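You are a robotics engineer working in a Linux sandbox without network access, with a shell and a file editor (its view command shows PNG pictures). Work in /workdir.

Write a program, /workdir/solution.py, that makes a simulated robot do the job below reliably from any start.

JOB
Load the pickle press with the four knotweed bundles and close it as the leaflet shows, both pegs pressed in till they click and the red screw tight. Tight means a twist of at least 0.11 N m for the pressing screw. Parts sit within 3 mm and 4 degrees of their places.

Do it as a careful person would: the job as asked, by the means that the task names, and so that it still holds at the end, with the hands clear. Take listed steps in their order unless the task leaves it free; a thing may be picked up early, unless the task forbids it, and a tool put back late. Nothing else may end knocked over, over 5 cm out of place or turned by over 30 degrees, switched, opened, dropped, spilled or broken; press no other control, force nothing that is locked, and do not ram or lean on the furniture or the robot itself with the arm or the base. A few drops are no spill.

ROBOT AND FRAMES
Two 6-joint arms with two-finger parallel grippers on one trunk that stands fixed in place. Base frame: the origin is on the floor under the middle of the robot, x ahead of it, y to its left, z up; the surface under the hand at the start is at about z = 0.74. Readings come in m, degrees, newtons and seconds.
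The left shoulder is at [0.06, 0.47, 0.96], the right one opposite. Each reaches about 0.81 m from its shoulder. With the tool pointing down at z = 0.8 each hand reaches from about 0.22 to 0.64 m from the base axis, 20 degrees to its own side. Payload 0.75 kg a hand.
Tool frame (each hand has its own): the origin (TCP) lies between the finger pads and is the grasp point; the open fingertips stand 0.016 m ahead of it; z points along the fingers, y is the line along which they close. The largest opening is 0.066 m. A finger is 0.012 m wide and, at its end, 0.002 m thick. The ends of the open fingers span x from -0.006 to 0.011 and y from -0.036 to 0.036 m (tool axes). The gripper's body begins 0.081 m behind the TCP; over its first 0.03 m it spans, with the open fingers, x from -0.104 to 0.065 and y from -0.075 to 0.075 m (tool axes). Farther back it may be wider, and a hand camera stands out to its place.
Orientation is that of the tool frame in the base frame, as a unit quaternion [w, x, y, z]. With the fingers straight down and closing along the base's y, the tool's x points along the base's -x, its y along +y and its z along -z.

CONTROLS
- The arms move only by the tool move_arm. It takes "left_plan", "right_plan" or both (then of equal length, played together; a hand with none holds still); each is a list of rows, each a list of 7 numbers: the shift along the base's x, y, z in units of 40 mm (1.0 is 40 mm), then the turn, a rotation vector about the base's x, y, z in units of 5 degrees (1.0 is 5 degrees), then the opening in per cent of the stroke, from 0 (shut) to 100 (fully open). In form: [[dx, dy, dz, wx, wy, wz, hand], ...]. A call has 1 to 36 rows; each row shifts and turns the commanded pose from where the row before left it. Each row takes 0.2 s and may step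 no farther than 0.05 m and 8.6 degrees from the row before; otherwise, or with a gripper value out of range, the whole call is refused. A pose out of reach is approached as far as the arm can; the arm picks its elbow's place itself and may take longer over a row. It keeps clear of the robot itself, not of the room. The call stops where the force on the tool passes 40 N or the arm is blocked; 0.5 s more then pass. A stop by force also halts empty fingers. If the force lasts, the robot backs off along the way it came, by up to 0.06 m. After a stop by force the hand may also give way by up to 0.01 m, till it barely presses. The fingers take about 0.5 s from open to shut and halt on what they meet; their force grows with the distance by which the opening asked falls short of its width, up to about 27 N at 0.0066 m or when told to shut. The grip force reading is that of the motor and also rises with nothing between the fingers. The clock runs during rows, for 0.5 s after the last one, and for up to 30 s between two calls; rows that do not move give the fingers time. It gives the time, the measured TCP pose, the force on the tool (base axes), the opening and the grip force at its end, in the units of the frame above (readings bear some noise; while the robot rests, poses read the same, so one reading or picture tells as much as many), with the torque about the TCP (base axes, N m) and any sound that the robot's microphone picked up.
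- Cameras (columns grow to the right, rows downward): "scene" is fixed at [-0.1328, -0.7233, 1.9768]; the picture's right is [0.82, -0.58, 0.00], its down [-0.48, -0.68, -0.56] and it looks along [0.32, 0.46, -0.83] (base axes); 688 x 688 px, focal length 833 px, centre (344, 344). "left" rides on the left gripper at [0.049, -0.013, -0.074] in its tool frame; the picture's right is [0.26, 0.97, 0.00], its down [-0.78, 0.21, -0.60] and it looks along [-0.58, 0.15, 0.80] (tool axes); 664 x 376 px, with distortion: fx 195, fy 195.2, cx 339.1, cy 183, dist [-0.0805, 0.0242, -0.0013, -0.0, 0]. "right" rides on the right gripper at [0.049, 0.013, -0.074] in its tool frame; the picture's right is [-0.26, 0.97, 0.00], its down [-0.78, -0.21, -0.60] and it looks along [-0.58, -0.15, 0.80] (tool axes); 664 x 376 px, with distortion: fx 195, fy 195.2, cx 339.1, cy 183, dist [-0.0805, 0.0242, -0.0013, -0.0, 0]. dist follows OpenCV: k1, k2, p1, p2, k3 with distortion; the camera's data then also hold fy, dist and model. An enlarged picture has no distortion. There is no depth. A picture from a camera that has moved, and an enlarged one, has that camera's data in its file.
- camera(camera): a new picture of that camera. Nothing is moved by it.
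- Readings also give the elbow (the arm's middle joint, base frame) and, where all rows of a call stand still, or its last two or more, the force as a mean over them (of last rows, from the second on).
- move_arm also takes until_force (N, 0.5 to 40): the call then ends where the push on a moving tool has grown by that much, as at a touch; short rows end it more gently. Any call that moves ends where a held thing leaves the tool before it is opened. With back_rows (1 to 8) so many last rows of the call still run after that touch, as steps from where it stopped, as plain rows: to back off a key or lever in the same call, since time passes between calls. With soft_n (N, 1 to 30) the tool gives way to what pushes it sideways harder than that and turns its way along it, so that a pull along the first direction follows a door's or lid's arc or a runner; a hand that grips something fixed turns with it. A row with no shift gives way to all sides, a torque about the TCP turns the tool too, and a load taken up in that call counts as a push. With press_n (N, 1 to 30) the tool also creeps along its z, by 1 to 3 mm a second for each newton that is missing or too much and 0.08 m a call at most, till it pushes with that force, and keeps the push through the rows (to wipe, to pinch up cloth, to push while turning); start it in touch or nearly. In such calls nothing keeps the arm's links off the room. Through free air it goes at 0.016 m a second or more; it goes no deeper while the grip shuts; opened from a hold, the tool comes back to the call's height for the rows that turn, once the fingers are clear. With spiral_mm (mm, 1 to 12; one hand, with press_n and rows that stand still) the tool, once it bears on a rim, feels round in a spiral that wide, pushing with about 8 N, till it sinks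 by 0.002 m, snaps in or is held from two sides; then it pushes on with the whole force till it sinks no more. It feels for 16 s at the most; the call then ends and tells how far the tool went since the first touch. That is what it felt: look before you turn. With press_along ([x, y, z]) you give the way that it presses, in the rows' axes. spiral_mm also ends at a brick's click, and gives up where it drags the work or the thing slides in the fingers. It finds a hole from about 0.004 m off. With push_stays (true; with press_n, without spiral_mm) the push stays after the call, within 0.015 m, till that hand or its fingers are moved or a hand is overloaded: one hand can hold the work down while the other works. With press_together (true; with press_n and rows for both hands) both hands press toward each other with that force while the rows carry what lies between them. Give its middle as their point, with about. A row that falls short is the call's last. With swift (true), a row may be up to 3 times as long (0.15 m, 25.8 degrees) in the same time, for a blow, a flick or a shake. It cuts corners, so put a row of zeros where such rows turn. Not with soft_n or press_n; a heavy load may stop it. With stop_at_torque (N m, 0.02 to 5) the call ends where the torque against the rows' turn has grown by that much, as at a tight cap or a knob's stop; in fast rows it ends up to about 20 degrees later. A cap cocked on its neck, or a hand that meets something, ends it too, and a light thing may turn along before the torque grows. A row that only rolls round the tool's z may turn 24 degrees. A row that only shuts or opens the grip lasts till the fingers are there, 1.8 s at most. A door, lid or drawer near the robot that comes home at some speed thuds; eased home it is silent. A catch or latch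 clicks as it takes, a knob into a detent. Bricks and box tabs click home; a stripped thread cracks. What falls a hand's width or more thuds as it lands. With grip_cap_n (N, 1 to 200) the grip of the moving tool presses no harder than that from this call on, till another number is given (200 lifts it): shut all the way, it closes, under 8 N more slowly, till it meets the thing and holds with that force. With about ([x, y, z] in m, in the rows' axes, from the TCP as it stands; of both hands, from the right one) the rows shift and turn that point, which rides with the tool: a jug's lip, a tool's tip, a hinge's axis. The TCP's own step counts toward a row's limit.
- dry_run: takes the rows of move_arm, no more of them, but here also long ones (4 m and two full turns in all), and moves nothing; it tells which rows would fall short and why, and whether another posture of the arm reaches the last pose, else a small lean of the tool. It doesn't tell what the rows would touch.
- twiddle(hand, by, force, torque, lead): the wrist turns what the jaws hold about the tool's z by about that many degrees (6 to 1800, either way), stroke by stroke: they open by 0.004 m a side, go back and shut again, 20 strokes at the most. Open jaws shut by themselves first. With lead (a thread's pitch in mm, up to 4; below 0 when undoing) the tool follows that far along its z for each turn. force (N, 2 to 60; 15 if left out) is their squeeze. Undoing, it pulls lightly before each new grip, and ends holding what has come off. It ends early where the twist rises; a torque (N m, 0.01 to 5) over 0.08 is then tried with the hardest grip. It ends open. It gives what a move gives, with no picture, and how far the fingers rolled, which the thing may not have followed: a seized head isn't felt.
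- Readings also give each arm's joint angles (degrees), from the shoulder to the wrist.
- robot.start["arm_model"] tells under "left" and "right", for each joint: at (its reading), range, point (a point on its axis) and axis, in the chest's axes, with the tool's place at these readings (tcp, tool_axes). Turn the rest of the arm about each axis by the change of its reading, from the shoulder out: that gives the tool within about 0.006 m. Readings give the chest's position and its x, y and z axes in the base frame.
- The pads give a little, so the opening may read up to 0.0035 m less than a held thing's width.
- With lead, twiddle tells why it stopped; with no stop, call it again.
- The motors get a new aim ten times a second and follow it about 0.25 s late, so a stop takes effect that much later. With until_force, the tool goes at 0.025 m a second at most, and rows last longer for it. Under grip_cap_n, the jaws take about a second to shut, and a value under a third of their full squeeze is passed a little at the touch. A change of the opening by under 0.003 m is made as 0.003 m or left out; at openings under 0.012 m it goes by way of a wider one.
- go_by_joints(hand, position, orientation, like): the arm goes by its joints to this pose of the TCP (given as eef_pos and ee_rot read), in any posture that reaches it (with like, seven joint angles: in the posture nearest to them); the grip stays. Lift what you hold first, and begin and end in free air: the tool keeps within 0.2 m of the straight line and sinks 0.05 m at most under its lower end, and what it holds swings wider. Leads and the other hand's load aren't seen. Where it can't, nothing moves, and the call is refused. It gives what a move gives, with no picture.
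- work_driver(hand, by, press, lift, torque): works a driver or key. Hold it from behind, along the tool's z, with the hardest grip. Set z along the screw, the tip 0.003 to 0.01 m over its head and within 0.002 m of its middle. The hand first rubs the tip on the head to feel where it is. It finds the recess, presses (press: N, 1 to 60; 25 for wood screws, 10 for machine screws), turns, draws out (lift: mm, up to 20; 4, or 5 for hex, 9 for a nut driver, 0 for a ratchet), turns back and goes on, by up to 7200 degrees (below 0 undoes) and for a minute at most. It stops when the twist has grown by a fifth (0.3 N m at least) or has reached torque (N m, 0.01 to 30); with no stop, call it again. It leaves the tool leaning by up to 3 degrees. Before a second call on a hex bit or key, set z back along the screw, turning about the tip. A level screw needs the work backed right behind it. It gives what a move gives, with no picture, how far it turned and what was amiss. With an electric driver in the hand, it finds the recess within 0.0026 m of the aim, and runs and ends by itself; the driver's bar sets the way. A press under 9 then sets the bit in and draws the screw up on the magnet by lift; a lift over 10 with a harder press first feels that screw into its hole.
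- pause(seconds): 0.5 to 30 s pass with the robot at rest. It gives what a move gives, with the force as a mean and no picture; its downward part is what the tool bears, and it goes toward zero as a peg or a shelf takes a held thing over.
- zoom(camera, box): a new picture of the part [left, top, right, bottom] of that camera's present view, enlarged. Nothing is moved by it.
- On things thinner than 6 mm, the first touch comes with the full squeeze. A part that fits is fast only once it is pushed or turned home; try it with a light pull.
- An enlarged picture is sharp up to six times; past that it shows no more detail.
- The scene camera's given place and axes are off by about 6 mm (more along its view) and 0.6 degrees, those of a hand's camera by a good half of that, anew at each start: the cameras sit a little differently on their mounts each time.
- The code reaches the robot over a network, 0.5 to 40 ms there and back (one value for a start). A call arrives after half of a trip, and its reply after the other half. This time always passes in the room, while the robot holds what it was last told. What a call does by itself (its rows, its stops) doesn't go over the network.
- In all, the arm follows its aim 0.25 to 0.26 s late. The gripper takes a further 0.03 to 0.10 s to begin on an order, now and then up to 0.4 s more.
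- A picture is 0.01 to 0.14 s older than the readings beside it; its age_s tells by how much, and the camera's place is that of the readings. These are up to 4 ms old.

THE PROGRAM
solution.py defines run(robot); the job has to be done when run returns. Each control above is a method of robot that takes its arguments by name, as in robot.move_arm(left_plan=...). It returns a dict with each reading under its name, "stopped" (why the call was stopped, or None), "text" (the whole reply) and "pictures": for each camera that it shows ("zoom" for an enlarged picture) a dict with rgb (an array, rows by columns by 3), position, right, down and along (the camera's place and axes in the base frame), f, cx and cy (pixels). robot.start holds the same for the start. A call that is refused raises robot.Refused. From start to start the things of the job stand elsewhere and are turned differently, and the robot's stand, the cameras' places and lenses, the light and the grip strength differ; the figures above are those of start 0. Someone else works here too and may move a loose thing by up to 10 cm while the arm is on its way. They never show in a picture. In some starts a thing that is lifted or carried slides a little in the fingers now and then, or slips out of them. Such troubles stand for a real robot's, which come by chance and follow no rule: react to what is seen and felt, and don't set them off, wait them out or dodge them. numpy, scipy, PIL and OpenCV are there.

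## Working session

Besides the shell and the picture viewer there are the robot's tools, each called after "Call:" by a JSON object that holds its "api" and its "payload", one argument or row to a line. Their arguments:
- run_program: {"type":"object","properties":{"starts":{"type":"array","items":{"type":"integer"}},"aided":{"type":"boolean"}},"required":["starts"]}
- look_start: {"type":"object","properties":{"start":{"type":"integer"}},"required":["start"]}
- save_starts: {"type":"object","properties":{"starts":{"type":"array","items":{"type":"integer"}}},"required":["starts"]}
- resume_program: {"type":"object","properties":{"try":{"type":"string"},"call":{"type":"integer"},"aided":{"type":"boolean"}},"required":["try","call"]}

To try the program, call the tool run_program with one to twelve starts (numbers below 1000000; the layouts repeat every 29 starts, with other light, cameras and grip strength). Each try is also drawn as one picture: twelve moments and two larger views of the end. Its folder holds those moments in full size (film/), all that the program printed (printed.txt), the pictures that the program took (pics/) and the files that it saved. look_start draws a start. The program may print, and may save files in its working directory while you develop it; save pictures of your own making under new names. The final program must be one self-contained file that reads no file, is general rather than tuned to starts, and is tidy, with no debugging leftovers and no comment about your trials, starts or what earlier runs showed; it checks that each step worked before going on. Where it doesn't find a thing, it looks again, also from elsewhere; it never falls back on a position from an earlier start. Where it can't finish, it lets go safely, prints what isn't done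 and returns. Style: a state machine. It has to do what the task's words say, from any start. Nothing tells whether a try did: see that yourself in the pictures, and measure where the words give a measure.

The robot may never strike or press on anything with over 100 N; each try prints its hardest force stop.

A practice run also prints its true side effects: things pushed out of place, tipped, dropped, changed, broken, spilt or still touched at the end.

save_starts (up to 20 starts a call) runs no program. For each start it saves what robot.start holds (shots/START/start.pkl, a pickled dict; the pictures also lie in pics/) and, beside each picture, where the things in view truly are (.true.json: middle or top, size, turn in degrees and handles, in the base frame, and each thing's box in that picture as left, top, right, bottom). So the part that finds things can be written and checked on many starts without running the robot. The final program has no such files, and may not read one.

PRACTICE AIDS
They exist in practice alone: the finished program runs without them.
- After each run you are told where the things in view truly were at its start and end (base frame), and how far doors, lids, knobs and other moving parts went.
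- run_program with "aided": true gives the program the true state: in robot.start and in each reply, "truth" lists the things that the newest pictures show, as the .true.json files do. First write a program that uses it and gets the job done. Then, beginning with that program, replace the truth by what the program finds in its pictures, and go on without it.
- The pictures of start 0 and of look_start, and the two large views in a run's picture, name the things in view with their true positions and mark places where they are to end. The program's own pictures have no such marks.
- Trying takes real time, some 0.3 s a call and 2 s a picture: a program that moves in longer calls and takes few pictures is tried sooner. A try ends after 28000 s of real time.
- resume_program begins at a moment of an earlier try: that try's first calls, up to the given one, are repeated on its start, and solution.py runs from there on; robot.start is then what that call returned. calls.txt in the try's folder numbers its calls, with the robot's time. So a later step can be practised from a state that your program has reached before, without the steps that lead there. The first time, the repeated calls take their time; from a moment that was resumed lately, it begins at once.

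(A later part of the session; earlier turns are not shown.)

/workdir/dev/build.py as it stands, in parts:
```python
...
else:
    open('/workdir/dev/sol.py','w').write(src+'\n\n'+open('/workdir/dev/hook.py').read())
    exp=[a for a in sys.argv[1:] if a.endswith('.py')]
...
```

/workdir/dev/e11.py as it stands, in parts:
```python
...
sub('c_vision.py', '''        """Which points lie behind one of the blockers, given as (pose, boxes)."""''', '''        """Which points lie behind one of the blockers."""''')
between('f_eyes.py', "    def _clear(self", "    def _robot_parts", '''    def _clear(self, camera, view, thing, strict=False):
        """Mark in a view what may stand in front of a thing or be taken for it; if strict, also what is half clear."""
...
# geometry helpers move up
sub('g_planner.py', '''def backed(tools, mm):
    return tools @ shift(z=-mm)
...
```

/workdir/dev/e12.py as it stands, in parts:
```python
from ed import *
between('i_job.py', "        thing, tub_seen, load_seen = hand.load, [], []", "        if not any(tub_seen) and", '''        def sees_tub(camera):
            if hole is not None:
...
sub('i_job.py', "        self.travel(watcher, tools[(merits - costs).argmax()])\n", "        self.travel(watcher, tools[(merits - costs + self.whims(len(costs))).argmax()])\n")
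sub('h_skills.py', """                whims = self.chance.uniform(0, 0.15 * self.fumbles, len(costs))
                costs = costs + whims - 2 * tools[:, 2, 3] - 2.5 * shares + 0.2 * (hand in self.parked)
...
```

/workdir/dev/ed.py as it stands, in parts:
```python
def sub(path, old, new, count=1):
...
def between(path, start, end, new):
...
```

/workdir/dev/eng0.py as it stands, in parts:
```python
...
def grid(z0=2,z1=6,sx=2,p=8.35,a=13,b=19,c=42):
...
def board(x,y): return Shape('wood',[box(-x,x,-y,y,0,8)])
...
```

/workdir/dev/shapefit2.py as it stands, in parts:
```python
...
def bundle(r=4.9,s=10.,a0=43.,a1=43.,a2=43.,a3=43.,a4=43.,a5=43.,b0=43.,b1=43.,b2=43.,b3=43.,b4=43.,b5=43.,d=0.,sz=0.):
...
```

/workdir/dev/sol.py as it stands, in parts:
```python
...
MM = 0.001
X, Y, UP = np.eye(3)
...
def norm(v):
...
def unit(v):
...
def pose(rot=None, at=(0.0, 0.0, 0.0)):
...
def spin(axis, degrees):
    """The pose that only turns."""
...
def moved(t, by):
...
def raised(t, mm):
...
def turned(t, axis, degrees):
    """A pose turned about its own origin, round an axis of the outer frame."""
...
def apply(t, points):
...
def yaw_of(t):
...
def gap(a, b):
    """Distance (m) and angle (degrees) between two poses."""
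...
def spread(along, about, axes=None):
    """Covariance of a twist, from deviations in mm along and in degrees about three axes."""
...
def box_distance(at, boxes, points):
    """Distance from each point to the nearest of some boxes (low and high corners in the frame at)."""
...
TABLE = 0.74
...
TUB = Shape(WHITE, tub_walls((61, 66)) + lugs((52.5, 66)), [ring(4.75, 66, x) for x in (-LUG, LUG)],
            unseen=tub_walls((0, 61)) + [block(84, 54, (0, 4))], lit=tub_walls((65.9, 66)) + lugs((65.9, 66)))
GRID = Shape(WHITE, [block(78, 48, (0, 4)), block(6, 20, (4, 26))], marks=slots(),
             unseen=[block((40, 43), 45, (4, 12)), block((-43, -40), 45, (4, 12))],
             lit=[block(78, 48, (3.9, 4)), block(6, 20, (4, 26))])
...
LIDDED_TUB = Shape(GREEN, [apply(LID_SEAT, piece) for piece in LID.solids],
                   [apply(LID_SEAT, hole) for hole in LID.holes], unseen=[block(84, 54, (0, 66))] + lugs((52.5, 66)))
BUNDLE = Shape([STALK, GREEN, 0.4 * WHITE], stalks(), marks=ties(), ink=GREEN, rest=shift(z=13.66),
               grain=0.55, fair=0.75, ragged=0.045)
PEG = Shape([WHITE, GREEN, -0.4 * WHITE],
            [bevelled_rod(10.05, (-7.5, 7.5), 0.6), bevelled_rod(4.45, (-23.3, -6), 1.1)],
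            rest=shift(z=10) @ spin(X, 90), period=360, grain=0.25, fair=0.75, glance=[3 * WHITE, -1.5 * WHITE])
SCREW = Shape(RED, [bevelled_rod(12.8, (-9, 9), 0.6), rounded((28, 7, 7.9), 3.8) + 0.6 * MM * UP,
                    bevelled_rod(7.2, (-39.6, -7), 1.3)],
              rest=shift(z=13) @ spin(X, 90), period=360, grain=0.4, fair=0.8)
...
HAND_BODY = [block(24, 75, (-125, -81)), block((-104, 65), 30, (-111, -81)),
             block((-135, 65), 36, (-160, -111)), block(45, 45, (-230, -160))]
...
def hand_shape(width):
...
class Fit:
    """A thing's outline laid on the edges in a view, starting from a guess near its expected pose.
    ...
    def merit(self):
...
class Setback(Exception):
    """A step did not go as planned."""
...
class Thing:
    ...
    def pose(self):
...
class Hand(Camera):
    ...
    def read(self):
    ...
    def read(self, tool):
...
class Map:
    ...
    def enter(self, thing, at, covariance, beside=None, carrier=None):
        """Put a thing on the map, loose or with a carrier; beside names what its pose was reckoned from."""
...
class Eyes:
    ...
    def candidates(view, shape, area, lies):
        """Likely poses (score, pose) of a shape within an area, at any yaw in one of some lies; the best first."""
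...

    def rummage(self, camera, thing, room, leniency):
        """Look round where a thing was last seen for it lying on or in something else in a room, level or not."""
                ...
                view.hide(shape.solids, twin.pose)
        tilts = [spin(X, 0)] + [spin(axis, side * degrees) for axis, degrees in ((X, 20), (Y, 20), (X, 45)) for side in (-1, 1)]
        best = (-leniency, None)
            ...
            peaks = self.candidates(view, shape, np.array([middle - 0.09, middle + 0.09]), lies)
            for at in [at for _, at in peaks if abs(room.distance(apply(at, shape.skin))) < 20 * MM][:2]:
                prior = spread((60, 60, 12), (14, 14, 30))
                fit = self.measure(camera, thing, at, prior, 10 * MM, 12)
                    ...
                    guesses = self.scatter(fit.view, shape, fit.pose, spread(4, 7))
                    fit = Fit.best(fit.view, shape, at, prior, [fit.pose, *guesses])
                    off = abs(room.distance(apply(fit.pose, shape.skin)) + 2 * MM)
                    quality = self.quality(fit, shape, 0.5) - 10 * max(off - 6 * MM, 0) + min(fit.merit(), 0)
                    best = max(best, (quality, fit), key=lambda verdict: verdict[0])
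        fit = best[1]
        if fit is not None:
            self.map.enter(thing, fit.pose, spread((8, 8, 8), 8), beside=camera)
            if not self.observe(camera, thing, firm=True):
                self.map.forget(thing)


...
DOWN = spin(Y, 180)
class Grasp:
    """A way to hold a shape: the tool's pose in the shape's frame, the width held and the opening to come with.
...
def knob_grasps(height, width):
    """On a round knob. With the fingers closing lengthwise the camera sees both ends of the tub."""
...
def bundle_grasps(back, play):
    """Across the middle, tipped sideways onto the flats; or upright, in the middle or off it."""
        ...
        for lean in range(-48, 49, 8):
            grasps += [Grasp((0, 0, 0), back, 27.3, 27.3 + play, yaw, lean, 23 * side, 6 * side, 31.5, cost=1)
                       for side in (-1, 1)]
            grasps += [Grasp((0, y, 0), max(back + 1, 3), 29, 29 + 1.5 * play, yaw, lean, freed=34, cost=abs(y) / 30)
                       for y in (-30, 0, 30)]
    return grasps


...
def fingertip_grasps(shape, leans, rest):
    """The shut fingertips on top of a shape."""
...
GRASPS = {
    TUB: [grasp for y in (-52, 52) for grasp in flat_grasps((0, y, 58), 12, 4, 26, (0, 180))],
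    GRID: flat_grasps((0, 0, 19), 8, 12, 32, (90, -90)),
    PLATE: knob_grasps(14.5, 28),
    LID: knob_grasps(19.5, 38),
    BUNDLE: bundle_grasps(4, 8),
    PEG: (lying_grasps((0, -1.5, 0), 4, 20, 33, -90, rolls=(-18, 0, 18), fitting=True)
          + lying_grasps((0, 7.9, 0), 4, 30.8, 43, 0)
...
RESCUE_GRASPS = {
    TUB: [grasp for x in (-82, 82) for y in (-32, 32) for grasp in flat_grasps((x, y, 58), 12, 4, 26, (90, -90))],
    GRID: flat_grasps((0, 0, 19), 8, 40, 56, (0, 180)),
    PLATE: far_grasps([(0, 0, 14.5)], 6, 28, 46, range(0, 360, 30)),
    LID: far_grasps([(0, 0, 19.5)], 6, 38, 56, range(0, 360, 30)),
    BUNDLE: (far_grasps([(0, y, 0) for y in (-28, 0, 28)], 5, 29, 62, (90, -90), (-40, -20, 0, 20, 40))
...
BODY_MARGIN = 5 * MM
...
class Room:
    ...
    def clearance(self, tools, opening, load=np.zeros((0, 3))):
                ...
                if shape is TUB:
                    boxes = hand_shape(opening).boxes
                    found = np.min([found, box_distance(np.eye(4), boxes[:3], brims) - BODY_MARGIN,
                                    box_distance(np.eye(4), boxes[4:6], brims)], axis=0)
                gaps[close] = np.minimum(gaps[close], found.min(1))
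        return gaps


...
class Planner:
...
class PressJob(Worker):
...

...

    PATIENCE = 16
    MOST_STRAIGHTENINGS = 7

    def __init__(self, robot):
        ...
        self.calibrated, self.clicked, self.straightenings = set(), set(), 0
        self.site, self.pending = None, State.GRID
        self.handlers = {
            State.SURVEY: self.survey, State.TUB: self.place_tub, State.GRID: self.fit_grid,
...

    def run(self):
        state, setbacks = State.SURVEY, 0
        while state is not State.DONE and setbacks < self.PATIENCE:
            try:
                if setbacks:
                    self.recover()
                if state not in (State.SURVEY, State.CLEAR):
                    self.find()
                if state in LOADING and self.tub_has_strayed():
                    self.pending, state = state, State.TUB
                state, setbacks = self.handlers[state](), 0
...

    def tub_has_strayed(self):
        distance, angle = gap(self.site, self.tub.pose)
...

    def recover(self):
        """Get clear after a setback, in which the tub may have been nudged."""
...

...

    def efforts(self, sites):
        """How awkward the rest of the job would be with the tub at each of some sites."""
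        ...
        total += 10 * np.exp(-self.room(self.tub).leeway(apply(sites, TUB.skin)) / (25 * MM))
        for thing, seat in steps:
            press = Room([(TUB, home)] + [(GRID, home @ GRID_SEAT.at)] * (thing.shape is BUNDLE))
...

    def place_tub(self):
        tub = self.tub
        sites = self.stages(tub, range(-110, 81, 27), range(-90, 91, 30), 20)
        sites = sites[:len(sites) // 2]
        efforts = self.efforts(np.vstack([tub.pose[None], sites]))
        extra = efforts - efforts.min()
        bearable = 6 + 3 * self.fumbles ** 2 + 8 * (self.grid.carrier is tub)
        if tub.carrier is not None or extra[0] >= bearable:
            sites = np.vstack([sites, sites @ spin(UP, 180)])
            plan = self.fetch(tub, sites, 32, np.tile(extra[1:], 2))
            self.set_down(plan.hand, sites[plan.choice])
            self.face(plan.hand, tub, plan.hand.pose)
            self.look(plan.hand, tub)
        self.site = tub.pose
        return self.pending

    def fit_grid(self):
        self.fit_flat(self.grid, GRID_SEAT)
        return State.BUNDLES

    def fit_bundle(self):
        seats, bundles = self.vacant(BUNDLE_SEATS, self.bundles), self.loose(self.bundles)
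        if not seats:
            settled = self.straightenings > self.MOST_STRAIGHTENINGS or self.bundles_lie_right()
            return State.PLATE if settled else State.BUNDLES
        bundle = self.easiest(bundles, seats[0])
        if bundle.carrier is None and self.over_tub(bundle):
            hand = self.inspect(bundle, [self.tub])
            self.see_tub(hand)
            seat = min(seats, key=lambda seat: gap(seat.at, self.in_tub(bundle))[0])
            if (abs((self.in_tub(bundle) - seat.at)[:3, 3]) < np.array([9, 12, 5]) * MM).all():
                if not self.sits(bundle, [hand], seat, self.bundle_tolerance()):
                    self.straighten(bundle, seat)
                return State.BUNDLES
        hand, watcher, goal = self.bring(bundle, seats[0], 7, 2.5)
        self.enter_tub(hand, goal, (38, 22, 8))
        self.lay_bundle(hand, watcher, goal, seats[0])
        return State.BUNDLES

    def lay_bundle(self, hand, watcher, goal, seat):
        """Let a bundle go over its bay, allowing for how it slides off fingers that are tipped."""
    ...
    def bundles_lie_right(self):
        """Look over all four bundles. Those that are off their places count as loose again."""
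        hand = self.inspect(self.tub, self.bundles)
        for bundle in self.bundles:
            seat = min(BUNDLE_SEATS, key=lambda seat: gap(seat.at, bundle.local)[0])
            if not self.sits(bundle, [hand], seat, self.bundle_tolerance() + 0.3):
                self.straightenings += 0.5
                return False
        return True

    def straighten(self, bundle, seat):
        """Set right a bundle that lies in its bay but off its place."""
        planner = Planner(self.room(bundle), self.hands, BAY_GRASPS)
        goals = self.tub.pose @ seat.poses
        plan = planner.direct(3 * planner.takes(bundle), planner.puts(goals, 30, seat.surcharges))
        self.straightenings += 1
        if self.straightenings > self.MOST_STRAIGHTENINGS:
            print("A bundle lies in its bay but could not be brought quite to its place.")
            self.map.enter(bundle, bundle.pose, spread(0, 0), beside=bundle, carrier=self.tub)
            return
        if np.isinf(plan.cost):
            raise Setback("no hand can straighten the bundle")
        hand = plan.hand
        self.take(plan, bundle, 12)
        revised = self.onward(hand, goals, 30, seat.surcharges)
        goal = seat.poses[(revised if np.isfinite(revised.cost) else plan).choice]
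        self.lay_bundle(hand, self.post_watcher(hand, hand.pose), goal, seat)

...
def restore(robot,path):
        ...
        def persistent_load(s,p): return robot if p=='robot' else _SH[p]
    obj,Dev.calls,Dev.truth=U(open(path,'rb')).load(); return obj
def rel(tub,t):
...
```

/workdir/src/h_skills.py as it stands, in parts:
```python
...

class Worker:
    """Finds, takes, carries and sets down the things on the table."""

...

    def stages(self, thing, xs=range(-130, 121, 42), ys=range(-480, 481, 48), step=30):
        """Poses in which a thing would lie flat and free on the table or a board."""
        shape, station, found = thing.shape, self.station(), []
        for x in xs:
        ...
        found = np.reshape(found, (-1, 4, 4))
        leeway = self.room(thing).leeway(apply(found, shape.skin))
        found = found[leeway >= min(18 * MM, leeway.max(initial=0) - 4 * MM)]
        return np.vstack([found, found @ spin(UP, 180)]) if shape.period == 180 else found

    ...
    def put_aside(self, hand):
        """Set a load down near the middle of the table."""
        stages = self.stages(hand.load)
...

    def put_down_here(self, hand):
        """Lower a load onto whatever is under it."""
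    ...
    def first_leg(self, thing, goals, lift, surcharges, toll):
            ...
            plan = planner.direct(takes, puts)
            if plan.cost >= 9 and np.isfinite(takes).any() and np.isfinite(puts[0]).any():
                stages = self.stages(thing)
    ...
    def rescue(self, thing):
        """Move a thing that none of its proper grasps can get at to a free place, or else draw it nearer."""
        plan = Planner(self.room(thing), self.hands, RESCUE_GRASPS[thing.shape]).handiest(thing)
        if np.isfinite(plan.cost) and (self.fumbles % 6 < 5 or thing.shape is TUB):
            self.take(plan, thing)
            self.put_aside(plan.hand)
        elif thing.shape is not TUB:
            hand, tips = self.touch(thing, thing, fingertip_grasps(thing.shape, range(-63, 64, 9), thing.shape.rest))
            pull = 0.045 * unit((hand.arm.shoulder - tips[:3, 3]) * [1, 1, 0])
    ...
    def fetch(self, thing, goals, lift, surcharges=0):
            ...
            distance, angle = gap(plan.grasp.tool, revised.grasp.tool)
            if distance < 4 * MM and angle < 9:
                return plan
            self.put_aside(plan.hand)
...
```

```bash
cd /workdir; cat > dev/e13.py <<'EOF'
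from ed import *
# a dropped peg or screw may stand on its head
between('f_eyes.py', "        tilts = [spin(X, 0)] + [spin(axis, side", "            for at in [at for _, at in peaks", '''        tilts = [(X, 0), (X, 20), (X, -20), (X, 45), (X, -45), (Y, 20), (Y, -20)] + [(X, 90)] * (shape in (PEG, SCREW))
        best = (-leniency, None)
        for height in range(4, 70, 16):
            lies = [raised(turned(shape.rest, axis, degrees), height) for axis, degrees in tilts]
            peaks = self.candidates(view, shape, np.array([middle - 0.09, middle + 0.09]), lies)
''')
sub('f_eyes.py', """            for at in [at for _, at in peaks if abs(room.distance(apply(at, shape.skin))) < 20 * MM][:2]:
""", """            for at in [at for _, at in peaks if abs(room.distance(apply(at, shape.skin))) < 12 * MM][:2]:
""")
sub('f_eyes.py', """                    fit = Fit.best(fit.view, shape, at, prior, [fit.pose, *guesses])
                    off = abs(room.distance(apply(fit.pose, shape.skin)) + 2 * MM)
                    quality = self.quality(fit, shape, 0.5) - 10 * max(off - 6 * MM, 0) + min(fit.merit(), 0)
""", """                    fit = Fit.best(fit.view, shape, at, prior, [fit.pose, *guesses])
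                    afloat = abs(room.distance(apply(fit.pose, shape.skin)) + 2 * MM)
                    quality = self.quality(fit, shape, 0.5) - 20 * max(afloat - 5 * MM, 0) + min(fit.merit(), 0)
""")
sub('f_eyes.py', """        fit = best[1]
        if fit is not None:
            self.map.enter(thing, fit.pose, spread((8, 8, 8), 8), beside=camera)
""", """        if best[1] is not None:
            handy = UP + unit((camera.arm.shoulder - best[1].pose[:3, 3]) * [1, 1, 0]) / 2
            rolls = range(0, 360, {PEG: 10, SCREW: 180}.get(shape, 360))
            found = max((best[1].pose @ spin(UP, roll) for roll in rolls), key=lambda at: at[:3, 1] @ handy)
            self.map.enter(thing, found, spread(8, 8), beside=camera)
""")
sub('f_eyes.py', "def rummage(self, camera, thing, room, leniency):", "def rummage(self, hand, thing, room, leniency):")
import re
p='/workdir/src/f_eyes.py'; s=open(p).read(); i=s.index('    def rummage'); s=s[:i]+s[i:].replace('camera','hand'); open(p,'w').write(s)
# any load can be put down
between('h_skills.py', '        """Set a load down near the middle of the table."""', "    def put_down_here", '''        """Set a load down near the middle of the table: flat if that can be done, or else from an upright hand."""
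        load, stages = hand.load, self.stages(hand.load)
        upright = pose((DOWN @ load.local)[:3, :3])
        rise = -apply(upright, load.shape.points)[:, 2].min() - load.shape.rest[2, 3]
        anyhow = [moved(spin(UP, yaw_of(stage)) @ upright, stage[:3, 3] + rise * UP) for stage in stages]
        for goals in (stages, np.reshape(anyhow, (-1, 4, 4))):
            plan = self.onward(hand, goals, 32, 8 * norm(goals[:, :2, 3] - self.station()[:2, 3]))
            if np.isfinite(plan.cost):
                return self.set_down(hand, goals[plan.choice])
        raise Setback(f"there is no place to put the {load.name} down")

''')
sub('h_skills.py', "            if distance < 4 * MM and angle < 9:\n", "            if toll > 1 and distance < 4 * MM and angle < 9:\n")
sub('h_skills.py', "plan.cost >= 9 and", "plan.cost >= 6.5 and")
sub('h_skills.py', '''    def stages(self, thing, xs=range(-130, 121, 42), ys=range(-480, 481, 48), step=30):
        """Poses in which a thing would lie flat and free on the table or a board."""
''', '''    def stages(self, thing, xs=range(-130, 121, 42), ys=range(-480, 481, 48), step=30, ignored=()):
        """Poses in which a thing would lie flat on the table or a board, free of all but some ignored things."""
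''')
sub('h_skills.py', "leeway = self.room(thing).leeway(apply(found, shape.skin))", "leeway = self.room(thing, *ignored).leeway(apply(found, shape.skin))")
sub('h_skills.py', "        found = found[leeway >= min(18 * MM,", "        found = found[leeway >= min(ELBOW_ROOM,")
sub('h_skills.py', "class Worker:", "ELBOW_ROOM = 18 * MM\n\n\nclass Worker:")
# upright grasps for bundles
sub('g_planner.py', """            grasps += [Grasp((0, 0, 0), back, 27.3, 27.3 + play, yaw, lean, 23 * side, 6 * side, 31.5, cost=1)
                       for side in (-1, 1)]
            grasps += [Grasp((0, y, 0), max(back + 1, 3), 29, 29 + 1.5 * play, yaw, lean, freed=34, cost=abs(y) / 30)
                       for y in (-30, 0, 30)]
""", """            cost = (lean / 14) ** 2
            grasps += [Grasp((0, 0, 0), back, 27.3, 27.3 + play, yaw, lean, 23 * side, 6 * side, 31.5, cost=cost + 1)
                       for side in (-1, 1)]
            grasps += [Grasp((0, y, 0), max(back + 1, 3), 29, 29 + 1.5 * play, yaw, lean, freed=34,
                             cost=cost + abs(y) / 30) for y in (-30, 0, 30)]
""")
sub('g_planner.py', """                    boxes = hand_shape(opening).boxes
                    found = np.min([found, box_distance(np.eye(4), boxes[:3], brims) - BODY_MARGIN,
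                                    box_distance(np.eye(4), boxes[4:6], brims)], axis=0)
""", """                    bulk = hand_shape(opening).boxes[:len(HAND_BODY) + 2]
                    found = np.minimum(found, box_distance(np.eye(4), bulk, brims) - 0.7 * BODY_MARGIN)
""")
sub('g_planner.py', "    BUNDLE: bundle_grasps(4, 8),\n", "    LIDDED_TUB: knob_grasps(80, 38),\n    BUNDLE: bundle_grasps(4, 8),\n")
sub('h_skills.py', "RESCUE_GRASPS[thing.shape]).handiest", "RESCUE_GRASPS.get(thing.shape, GRASPS[thing.shape])).handiest")
sub('h_skills.py', """        if np.isfinite(plan.cost) and (self.fumbles % 6 < 5 or thing.shape is TUB):
""", """        light = thing.shape not in (TUB, LIDDED_TUB)
        if np.isfinite(plan.cost) and not (light and self.fumbles % 6 == 5):
""")
sub('h_skills.py', "        elif thing.shape is not TUB:\n", "        elif light:\n")
sub('h_skills.py', "        plan = Planner(self.room(thing), self.hands, RESCUE_GRASPS.get(thing.shape, GRASPS[thing.shape])).handiest(thing)\n",
 "        grasps = RESCUE_GRASPS.get(thing.shape, GRASPS[thing.shape])\n        plan = Planner(self.room(thing), self.hands, grasps).handiest(thing)\n")
# the tub's site
between('i_job.py', "    def efforts(self, sites):", "        for thing, seat in steps:", '''    def turning_efforts(self, sites, spare):
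        """How awkward it would be to turn the screw with the tub at each of some sites, or a spare bit (m) farther."""
        wings = sites[:, None] @ [SCREW_SEAT.at @ spin(UP, yaw) @ WING_GRASPS[0].tool for yaw in (0, 120, 240)]
        return np.min([strain(hand, moved(wings, spare * unit((wings[..., :3, 3] - hand.arm.shoulder) * [1, 1, 0])), 50)
                       for hand in self.hands], (0, 2))

    def efforts(self, sites):
        """How awkward the rest of the job would be with the tub at each of some sites."""
        home = pose(at=TABLE * UP)
        bundles = [bundle for bundle in self.bundles if bundle.carrier is not self.tub]
        steps = [(self.grid, GRID_SEAT), *zip(bundles, self.vacant(BUNDLE_SEATS, self.bundles)),
                 (self.plate, PLATE_SEAT), (self.lid, RIM_SEAT), *zip(self.pegs, PEG_SEATS), (self.screw, SCREW_SEAT)]
        steps = [(thing, seat) for thing, seat in steps if thing.carrier is not self.tub and thing in self.things]
        total = np.minimum(2 * self.turning_efforts(sites, 0.015), 200)
''')
between('i_job.py', "    def place_tub(self):", "    def fit_grid", '''    def place_tub(self):
        """Choose the tub's site. Things that lie there are moved aside first, one at a time."""
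        tub = self.tub
        movable = [thing for thing in self.things if thing.shape in GRASPS and thing.carrier is None
                   and thing is not tub and thing not in self.moved_aside]
        sites = self.stages(tub, range(-110, 81, 27), range(-90, 91, 30), 20, movable)
        sites = np.vstack([tub.pose[None], sites[:len(sites) // 2]])
        footprints = apply(sites, TUB.skin)
        gaps = np.array([Room([(thing.shape, thing.pose)]).leeway(footprints) for thing in movable]
                        + [self.room(tub, *movable).leeway(footprints)])
        in_the_way = gaps[:-1] < ELBOW_ROOM
        in_the_way[:, 0] = False
        efforts = self.efforts(sites) + 10 * np.exp(-gaps[-1] / (25 * MM))
        efforts += np.where(in_the_way, 8, 7 * np.exp(-gaps[:-1] / (25 * MM))).sum(0)
        best, extra = efforts.argmin(), efforts - efforts.min()
        bearable = 6 + 3 * self.fumbles ** 2 + 8 * (self.grid.carrier is tub)
        if tub.carrier is None and extra[0] >= bearable and in_the_way[:, best].any():
            self.move_aside(movable[in_the_way[:, best].argmax()], sites[best])
            return State.TUB
        if tub.carrier is not None or extra[0] >= bearable:
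            free = 1 + np.flatnonzero(~in_the_way[:, 1:].any(0))
            sites = np.vstack([sites[free], sites[free] @ spin(UP, 180)])
            plan = self.fetch(tub, sites, 32, np.tile(extra[free], 2))
            self.set_down(plan.hand, sites[plan.choice])
            self.face(plan.hand, tub, plan.hand.pose)
            self.look(plan.hand, tub)
        self.site = tub.pose
        return self.pending

    def move_aside(self, thing, site):
        """Take a thing away from the tub's site to where it will be handy."""
        stages = self.stages(thing)
        gaps = Room([(TUB, site)]).leeway(apply(stages, thing.shape.skin))
        if not (gaps > 0.035).any():
            self.moved_aside.add(thing)
            raise Setback(f"there is no other place for the {thing.name}")
        stages, gaps = stages[gaps > 0.035], gaps[gaps > 0.035]
        plan = self.fetch(thing, stages, 32, 20 * abs(gaps - 0.08), fitting=False)
        self.set_down(plan.hand, stages[plan.choice])
        self.moved_aside.add(thing)

''')
sub('i_job.py', "        self.site, self.pending = None, State.GRID\n", "        self.site, self.pending, self.moved_aside = None, State.GRID, set()\n")
between('i_job.py', "        state, setbacks = State.SURVEY, 0\n", "            try:", '''        state, setbacks = State.SURVEY, 0
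        for _ in range(self.MOST_STEPS):
            if state is State.DONE or setbacks >= self.PATIENCE:
                break
''')
sub('i_job.py', "                if state in LOADING and self.tub_has_strayed():\n", "                if self.tub_is_ill_placed(state):\n")
between('i_job.py', "    def tub_has_strayed(self):", "    def recover", '''    def tub_is_ill_placed(self, state):
        """Whether the tub has strayed from its site while it is loaded, or stands where the screw can't be turned."""
        if state in LOADING:
            distance, angle = gap(self.site, self.tub.pose)
            return distance > 0.025 or angle > 12
        return state in (State.SCREW, State.TIGHTEN) and np.isinf(self.turning_efforts(self.tub.pose[None], 0)[0])

''')
sub('i_job.py', "    PATIENCE = 16\n", "    PATIENCE = 16\n    MOST_STEPS = 150\n")
sub('i_job.py', "self.fetch(thing, stages, 32, 20 * abs(gaps - 0.08), fitting=False)", "self.fetch(thing, stages, 32, 20 * abs(gaps - 0.08))")
# a grid that has carried the bundles off
between('i_job.py', "        hand = self.inspect(self.tub, self.bundles)\n", "    def straighten", '''        hand = self.inspect(self.tub, self.bundles)
        seats = [min(BUNDLE_SEATS, key=lambda seat: gap(seat.at, bundle.local)[0]) for bundle in self.bundles]
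        within = self.bundle_tolerance() + 0.3
        if all([self.sits(bundle, [hand], seat, within) for bundle, seat in zip(self.bundles, seats)]):
            return True
        self.straightenings += 0.5
        misses = np.array([(self.in_tub(bundle) - seat.at)[:2, 3] for bundle, seat in zip(self.bundles, seats)])
        common = (misses.max(0) + misses.min(0)) / 2
        if norm(misses - common).max() < min(norm(misses).max() - 0.7 * MM, within[0] * MM):
            self.shove_grid(-self.tub.pose[:3, :2] @ common)
        return False

    def shove_grid(self, by):
        """Slide the grid, with the bundles on it, by the fingertips on its tab."""
        hand, tips = self.touch(self.grid, self.tub, fingertip_grasps(GRID, (-12, 0, 12), np.eye(4)))
        start = hand.pose
        for more in range(5):
            self.line(hand, moved(raised(tips, -5), by + more * MM * unit(by)))
            if (hand.pose - start)[:3, 3] @ unit(by) > norm(by):
                break
        self.line(hand, raised(hand.pose, 50))
        for thing in (self.grid, *self.bundles):
            self.map.enter(thing, moved(thing.pose, by), spread((1.5, 1.5, 0), 0), beside=self.tub, carrier=self.tub)

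''')
EOF
cd dev; python3 e13.py; cd ..; python3 - <<'EOF'
p='/workdir/dev/hook.py'; s=open(p).read()
s+="""wrap_method(PressJob,'move_aside',lambda s,r,t,site: say('ASIDE',t.name,t.pose[:2,3].round(3),'site',site[:2,3].round(3)))
wrap_method(PressJob,'shove_grid',lambda s,r,by: say('SHOVED',(s.tub.pose[:3,:3].T@by*1000).round(1),all_true(s)))
wrap_method(PressJob,'place_tub',lambda s,r: say('SITE',s.tub.pose[:2,3].round(3),yaw_of(s.tub.pose).round()))
"""
s=s.replace("obj,Dev.calls,Dev.truth=U(open(path,'rb')).load(); return obj","obj,Dev.calls,Dev.truth=U(open(path,'rb')).load(); obj[0].__dict__.setdefault('moved_aside',set()); return obj")
open(p,'w').write(s)
EOF
python3 dev/build.py; cat > dev/t30.py <<'EOF'
import sys; sys.path.insert(0,'/workdir/dev'); import os; os.chdir('/tmp')
from sol import *
from builtins import print
import glob,time
class Stop(Exception): pass
def fake_aside(s,t,site): print('   aside',t.name,t.pose[:2,3].round(2),'site',site[:2,3].round(3),yaw_of(site).round()); raise Stop
def fake_fetch(s,t,sites,lift,sur): b=sites[np.argmin(sur)]; print('   move to',b[:2,3].round(3),yaw_of(b).round(),'extra %.1f'%np.min(sur)); raise Stop
_e=PressJob.efforts
def eff(s,sites): r=_e(s,sites); print('  now',sites[0][:2,3].round(3),yaw_of(sites[0]).round(),'%.0f best %.0f n %d'%(r[0],r.min(),len(r)),end=''); return r
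PressJob.move_aside=fake_aside; PressJob.fetch=fake_fetch; PressJob.efforts=eff
for d in sorted(glob.glob('/workdir/runs/05[567]_start*')):
    if d.endswith(('056_start19','056_start24','056_start25','056_start27','055_start19','055_start21')): continue
    job,_=restore(None,sorted(glob.glob(f'{d}/ck_TUB_*.pkl'),key=lambda f:int(f.split('_')[-1][:-4]))[0])
    job.pending=State.GRID; t0=time.time(); print(d[-11:],end='')
    try: job.place_tub(); print('   stays')
    except Stop: pass
print(time.time()-t0)
EOF
python3 dev/t30.py
```

```text
055_start17  now [0.52 0.1 ] 34.0 265 best 50 n 107   move to [0.44 0.09] 136.0 extra 0.0
055_start20  now [0.43 0.07] 10.0 62 best 52 n 100   move to [0.39 0.07] 0.0 extra 0.0
055_start22  now [0.47 0.02] 17.0 256 best 43 n 122   move to [0.38 0.07] 99.0 extra 0.0
055_start23  now [0.43 0.08] 32.0 58 best 49 n 62   move to [0.39 0.09] 138.0 extra 0.0
/056_start0  now [0.45 0.02] 83.0 252 best 40 n 120   move to [0.38 0.05] -2.0 extra 0.0
056_start21  now [0.49 0.04] 144.0 273 best 38 n 118   move to [0.41 0.08] 140.0 extra 0.0
056_start26  now [0.4  0.09] 1.0 47 best 43 n 121   stays
056_start28  now [0.47 0.08] 177.0 252 best 47 n 105   move to [0.38 0.04] 99.0 extra 0.0
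/057_start1  now [ 0.41 -0.03] 1.0 60 best 41 n 127   aside grid [0.38 0.15] site [0.32 0.02] 102.0
057_start16  now [0.47 0.08] 1.0 60 best 40 n 115   move to [0.4  0.07] 141.0 extra 0.0
057_start19  now [ 0.48 -0.01] 176.0 274 best 251 n 84   aside bundle [0.4  0.09] site [0.45 0.03] 139.0
/057_start2  now [0.42 0.11] 13.0 55 best 46 n 68   move to [0.38 0.1 ] -2.0 extra 0.0
057_start24  now [0.52 0.07] 98.0 275 best 51 n 128   aside bundle [0.35 0.1 ] site [0.37 0.07] 99.0
057_start25  now [0.4 0.1] 123.0 42 best 38 n 122   stays
057_start27  now [0.42 0.1 ] 85.0 42 best 37 n 90   stays
3.4086010456085205
```

```bash
cd /workdir; wc -l src/*.py; ls dev | head -100
```

```text
   128 src/a_geometry.py
   202 src/b_shapes.py
   267 src/c_vision.py
   203 src/d_arm.py
   240 src/e_map.py
   309 src/f_eyes.py
   314 src/g_planner.py
   432 src/h_skills.py
   637 src/i_job.py
  2732 total
__pycache__
base.py
brief.sh
build.py
dev.txt
e10.py
e11.py
e12.py
e13.py
e5.py
e6.py
e7.py
e8.py
e9.py
e_009_start15.pkl
e_009_start18.pkl
e_009_start4.pkl
ed.py
edata.py
emodel.py
eng0.py
final_safe1.py
fingerfit.py
fn.sh
hook.py
lag.py
lib0.py
m.png
m1.png
mont.py
od.py
off.py
plot.py
rect.py
rel.py
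rel2.py
shapefit.py
shapefit2.py
sol.py
src_v1
src_v2
src_v3
src_v4
src_v5
src_v6
sum.sh
t1.py
t10.py
t11.py
t12.py
t13.py
t14.py
t15.py
t16.py
t17.py
t18.py
t19.py
t2.py
t20.py
t21.py
t22.py
t23.py
t24.py
t25.py
t26.py
t27.py
t28.py
t29.py
t3.py
t30.py
t4.py
t5.py
t6.py
t7.py
t8.py
t9.py
truths.py
u1.py
u2.py
u3.py
u4.py
u5.py
u6.py
u7.py
u8.py
u9.py
x1.py
x10.py
x11.py
x12.py
x2.py
x3.py
x4.py
x5.py
x6.py
x7.py
x8.py
x9.py
```

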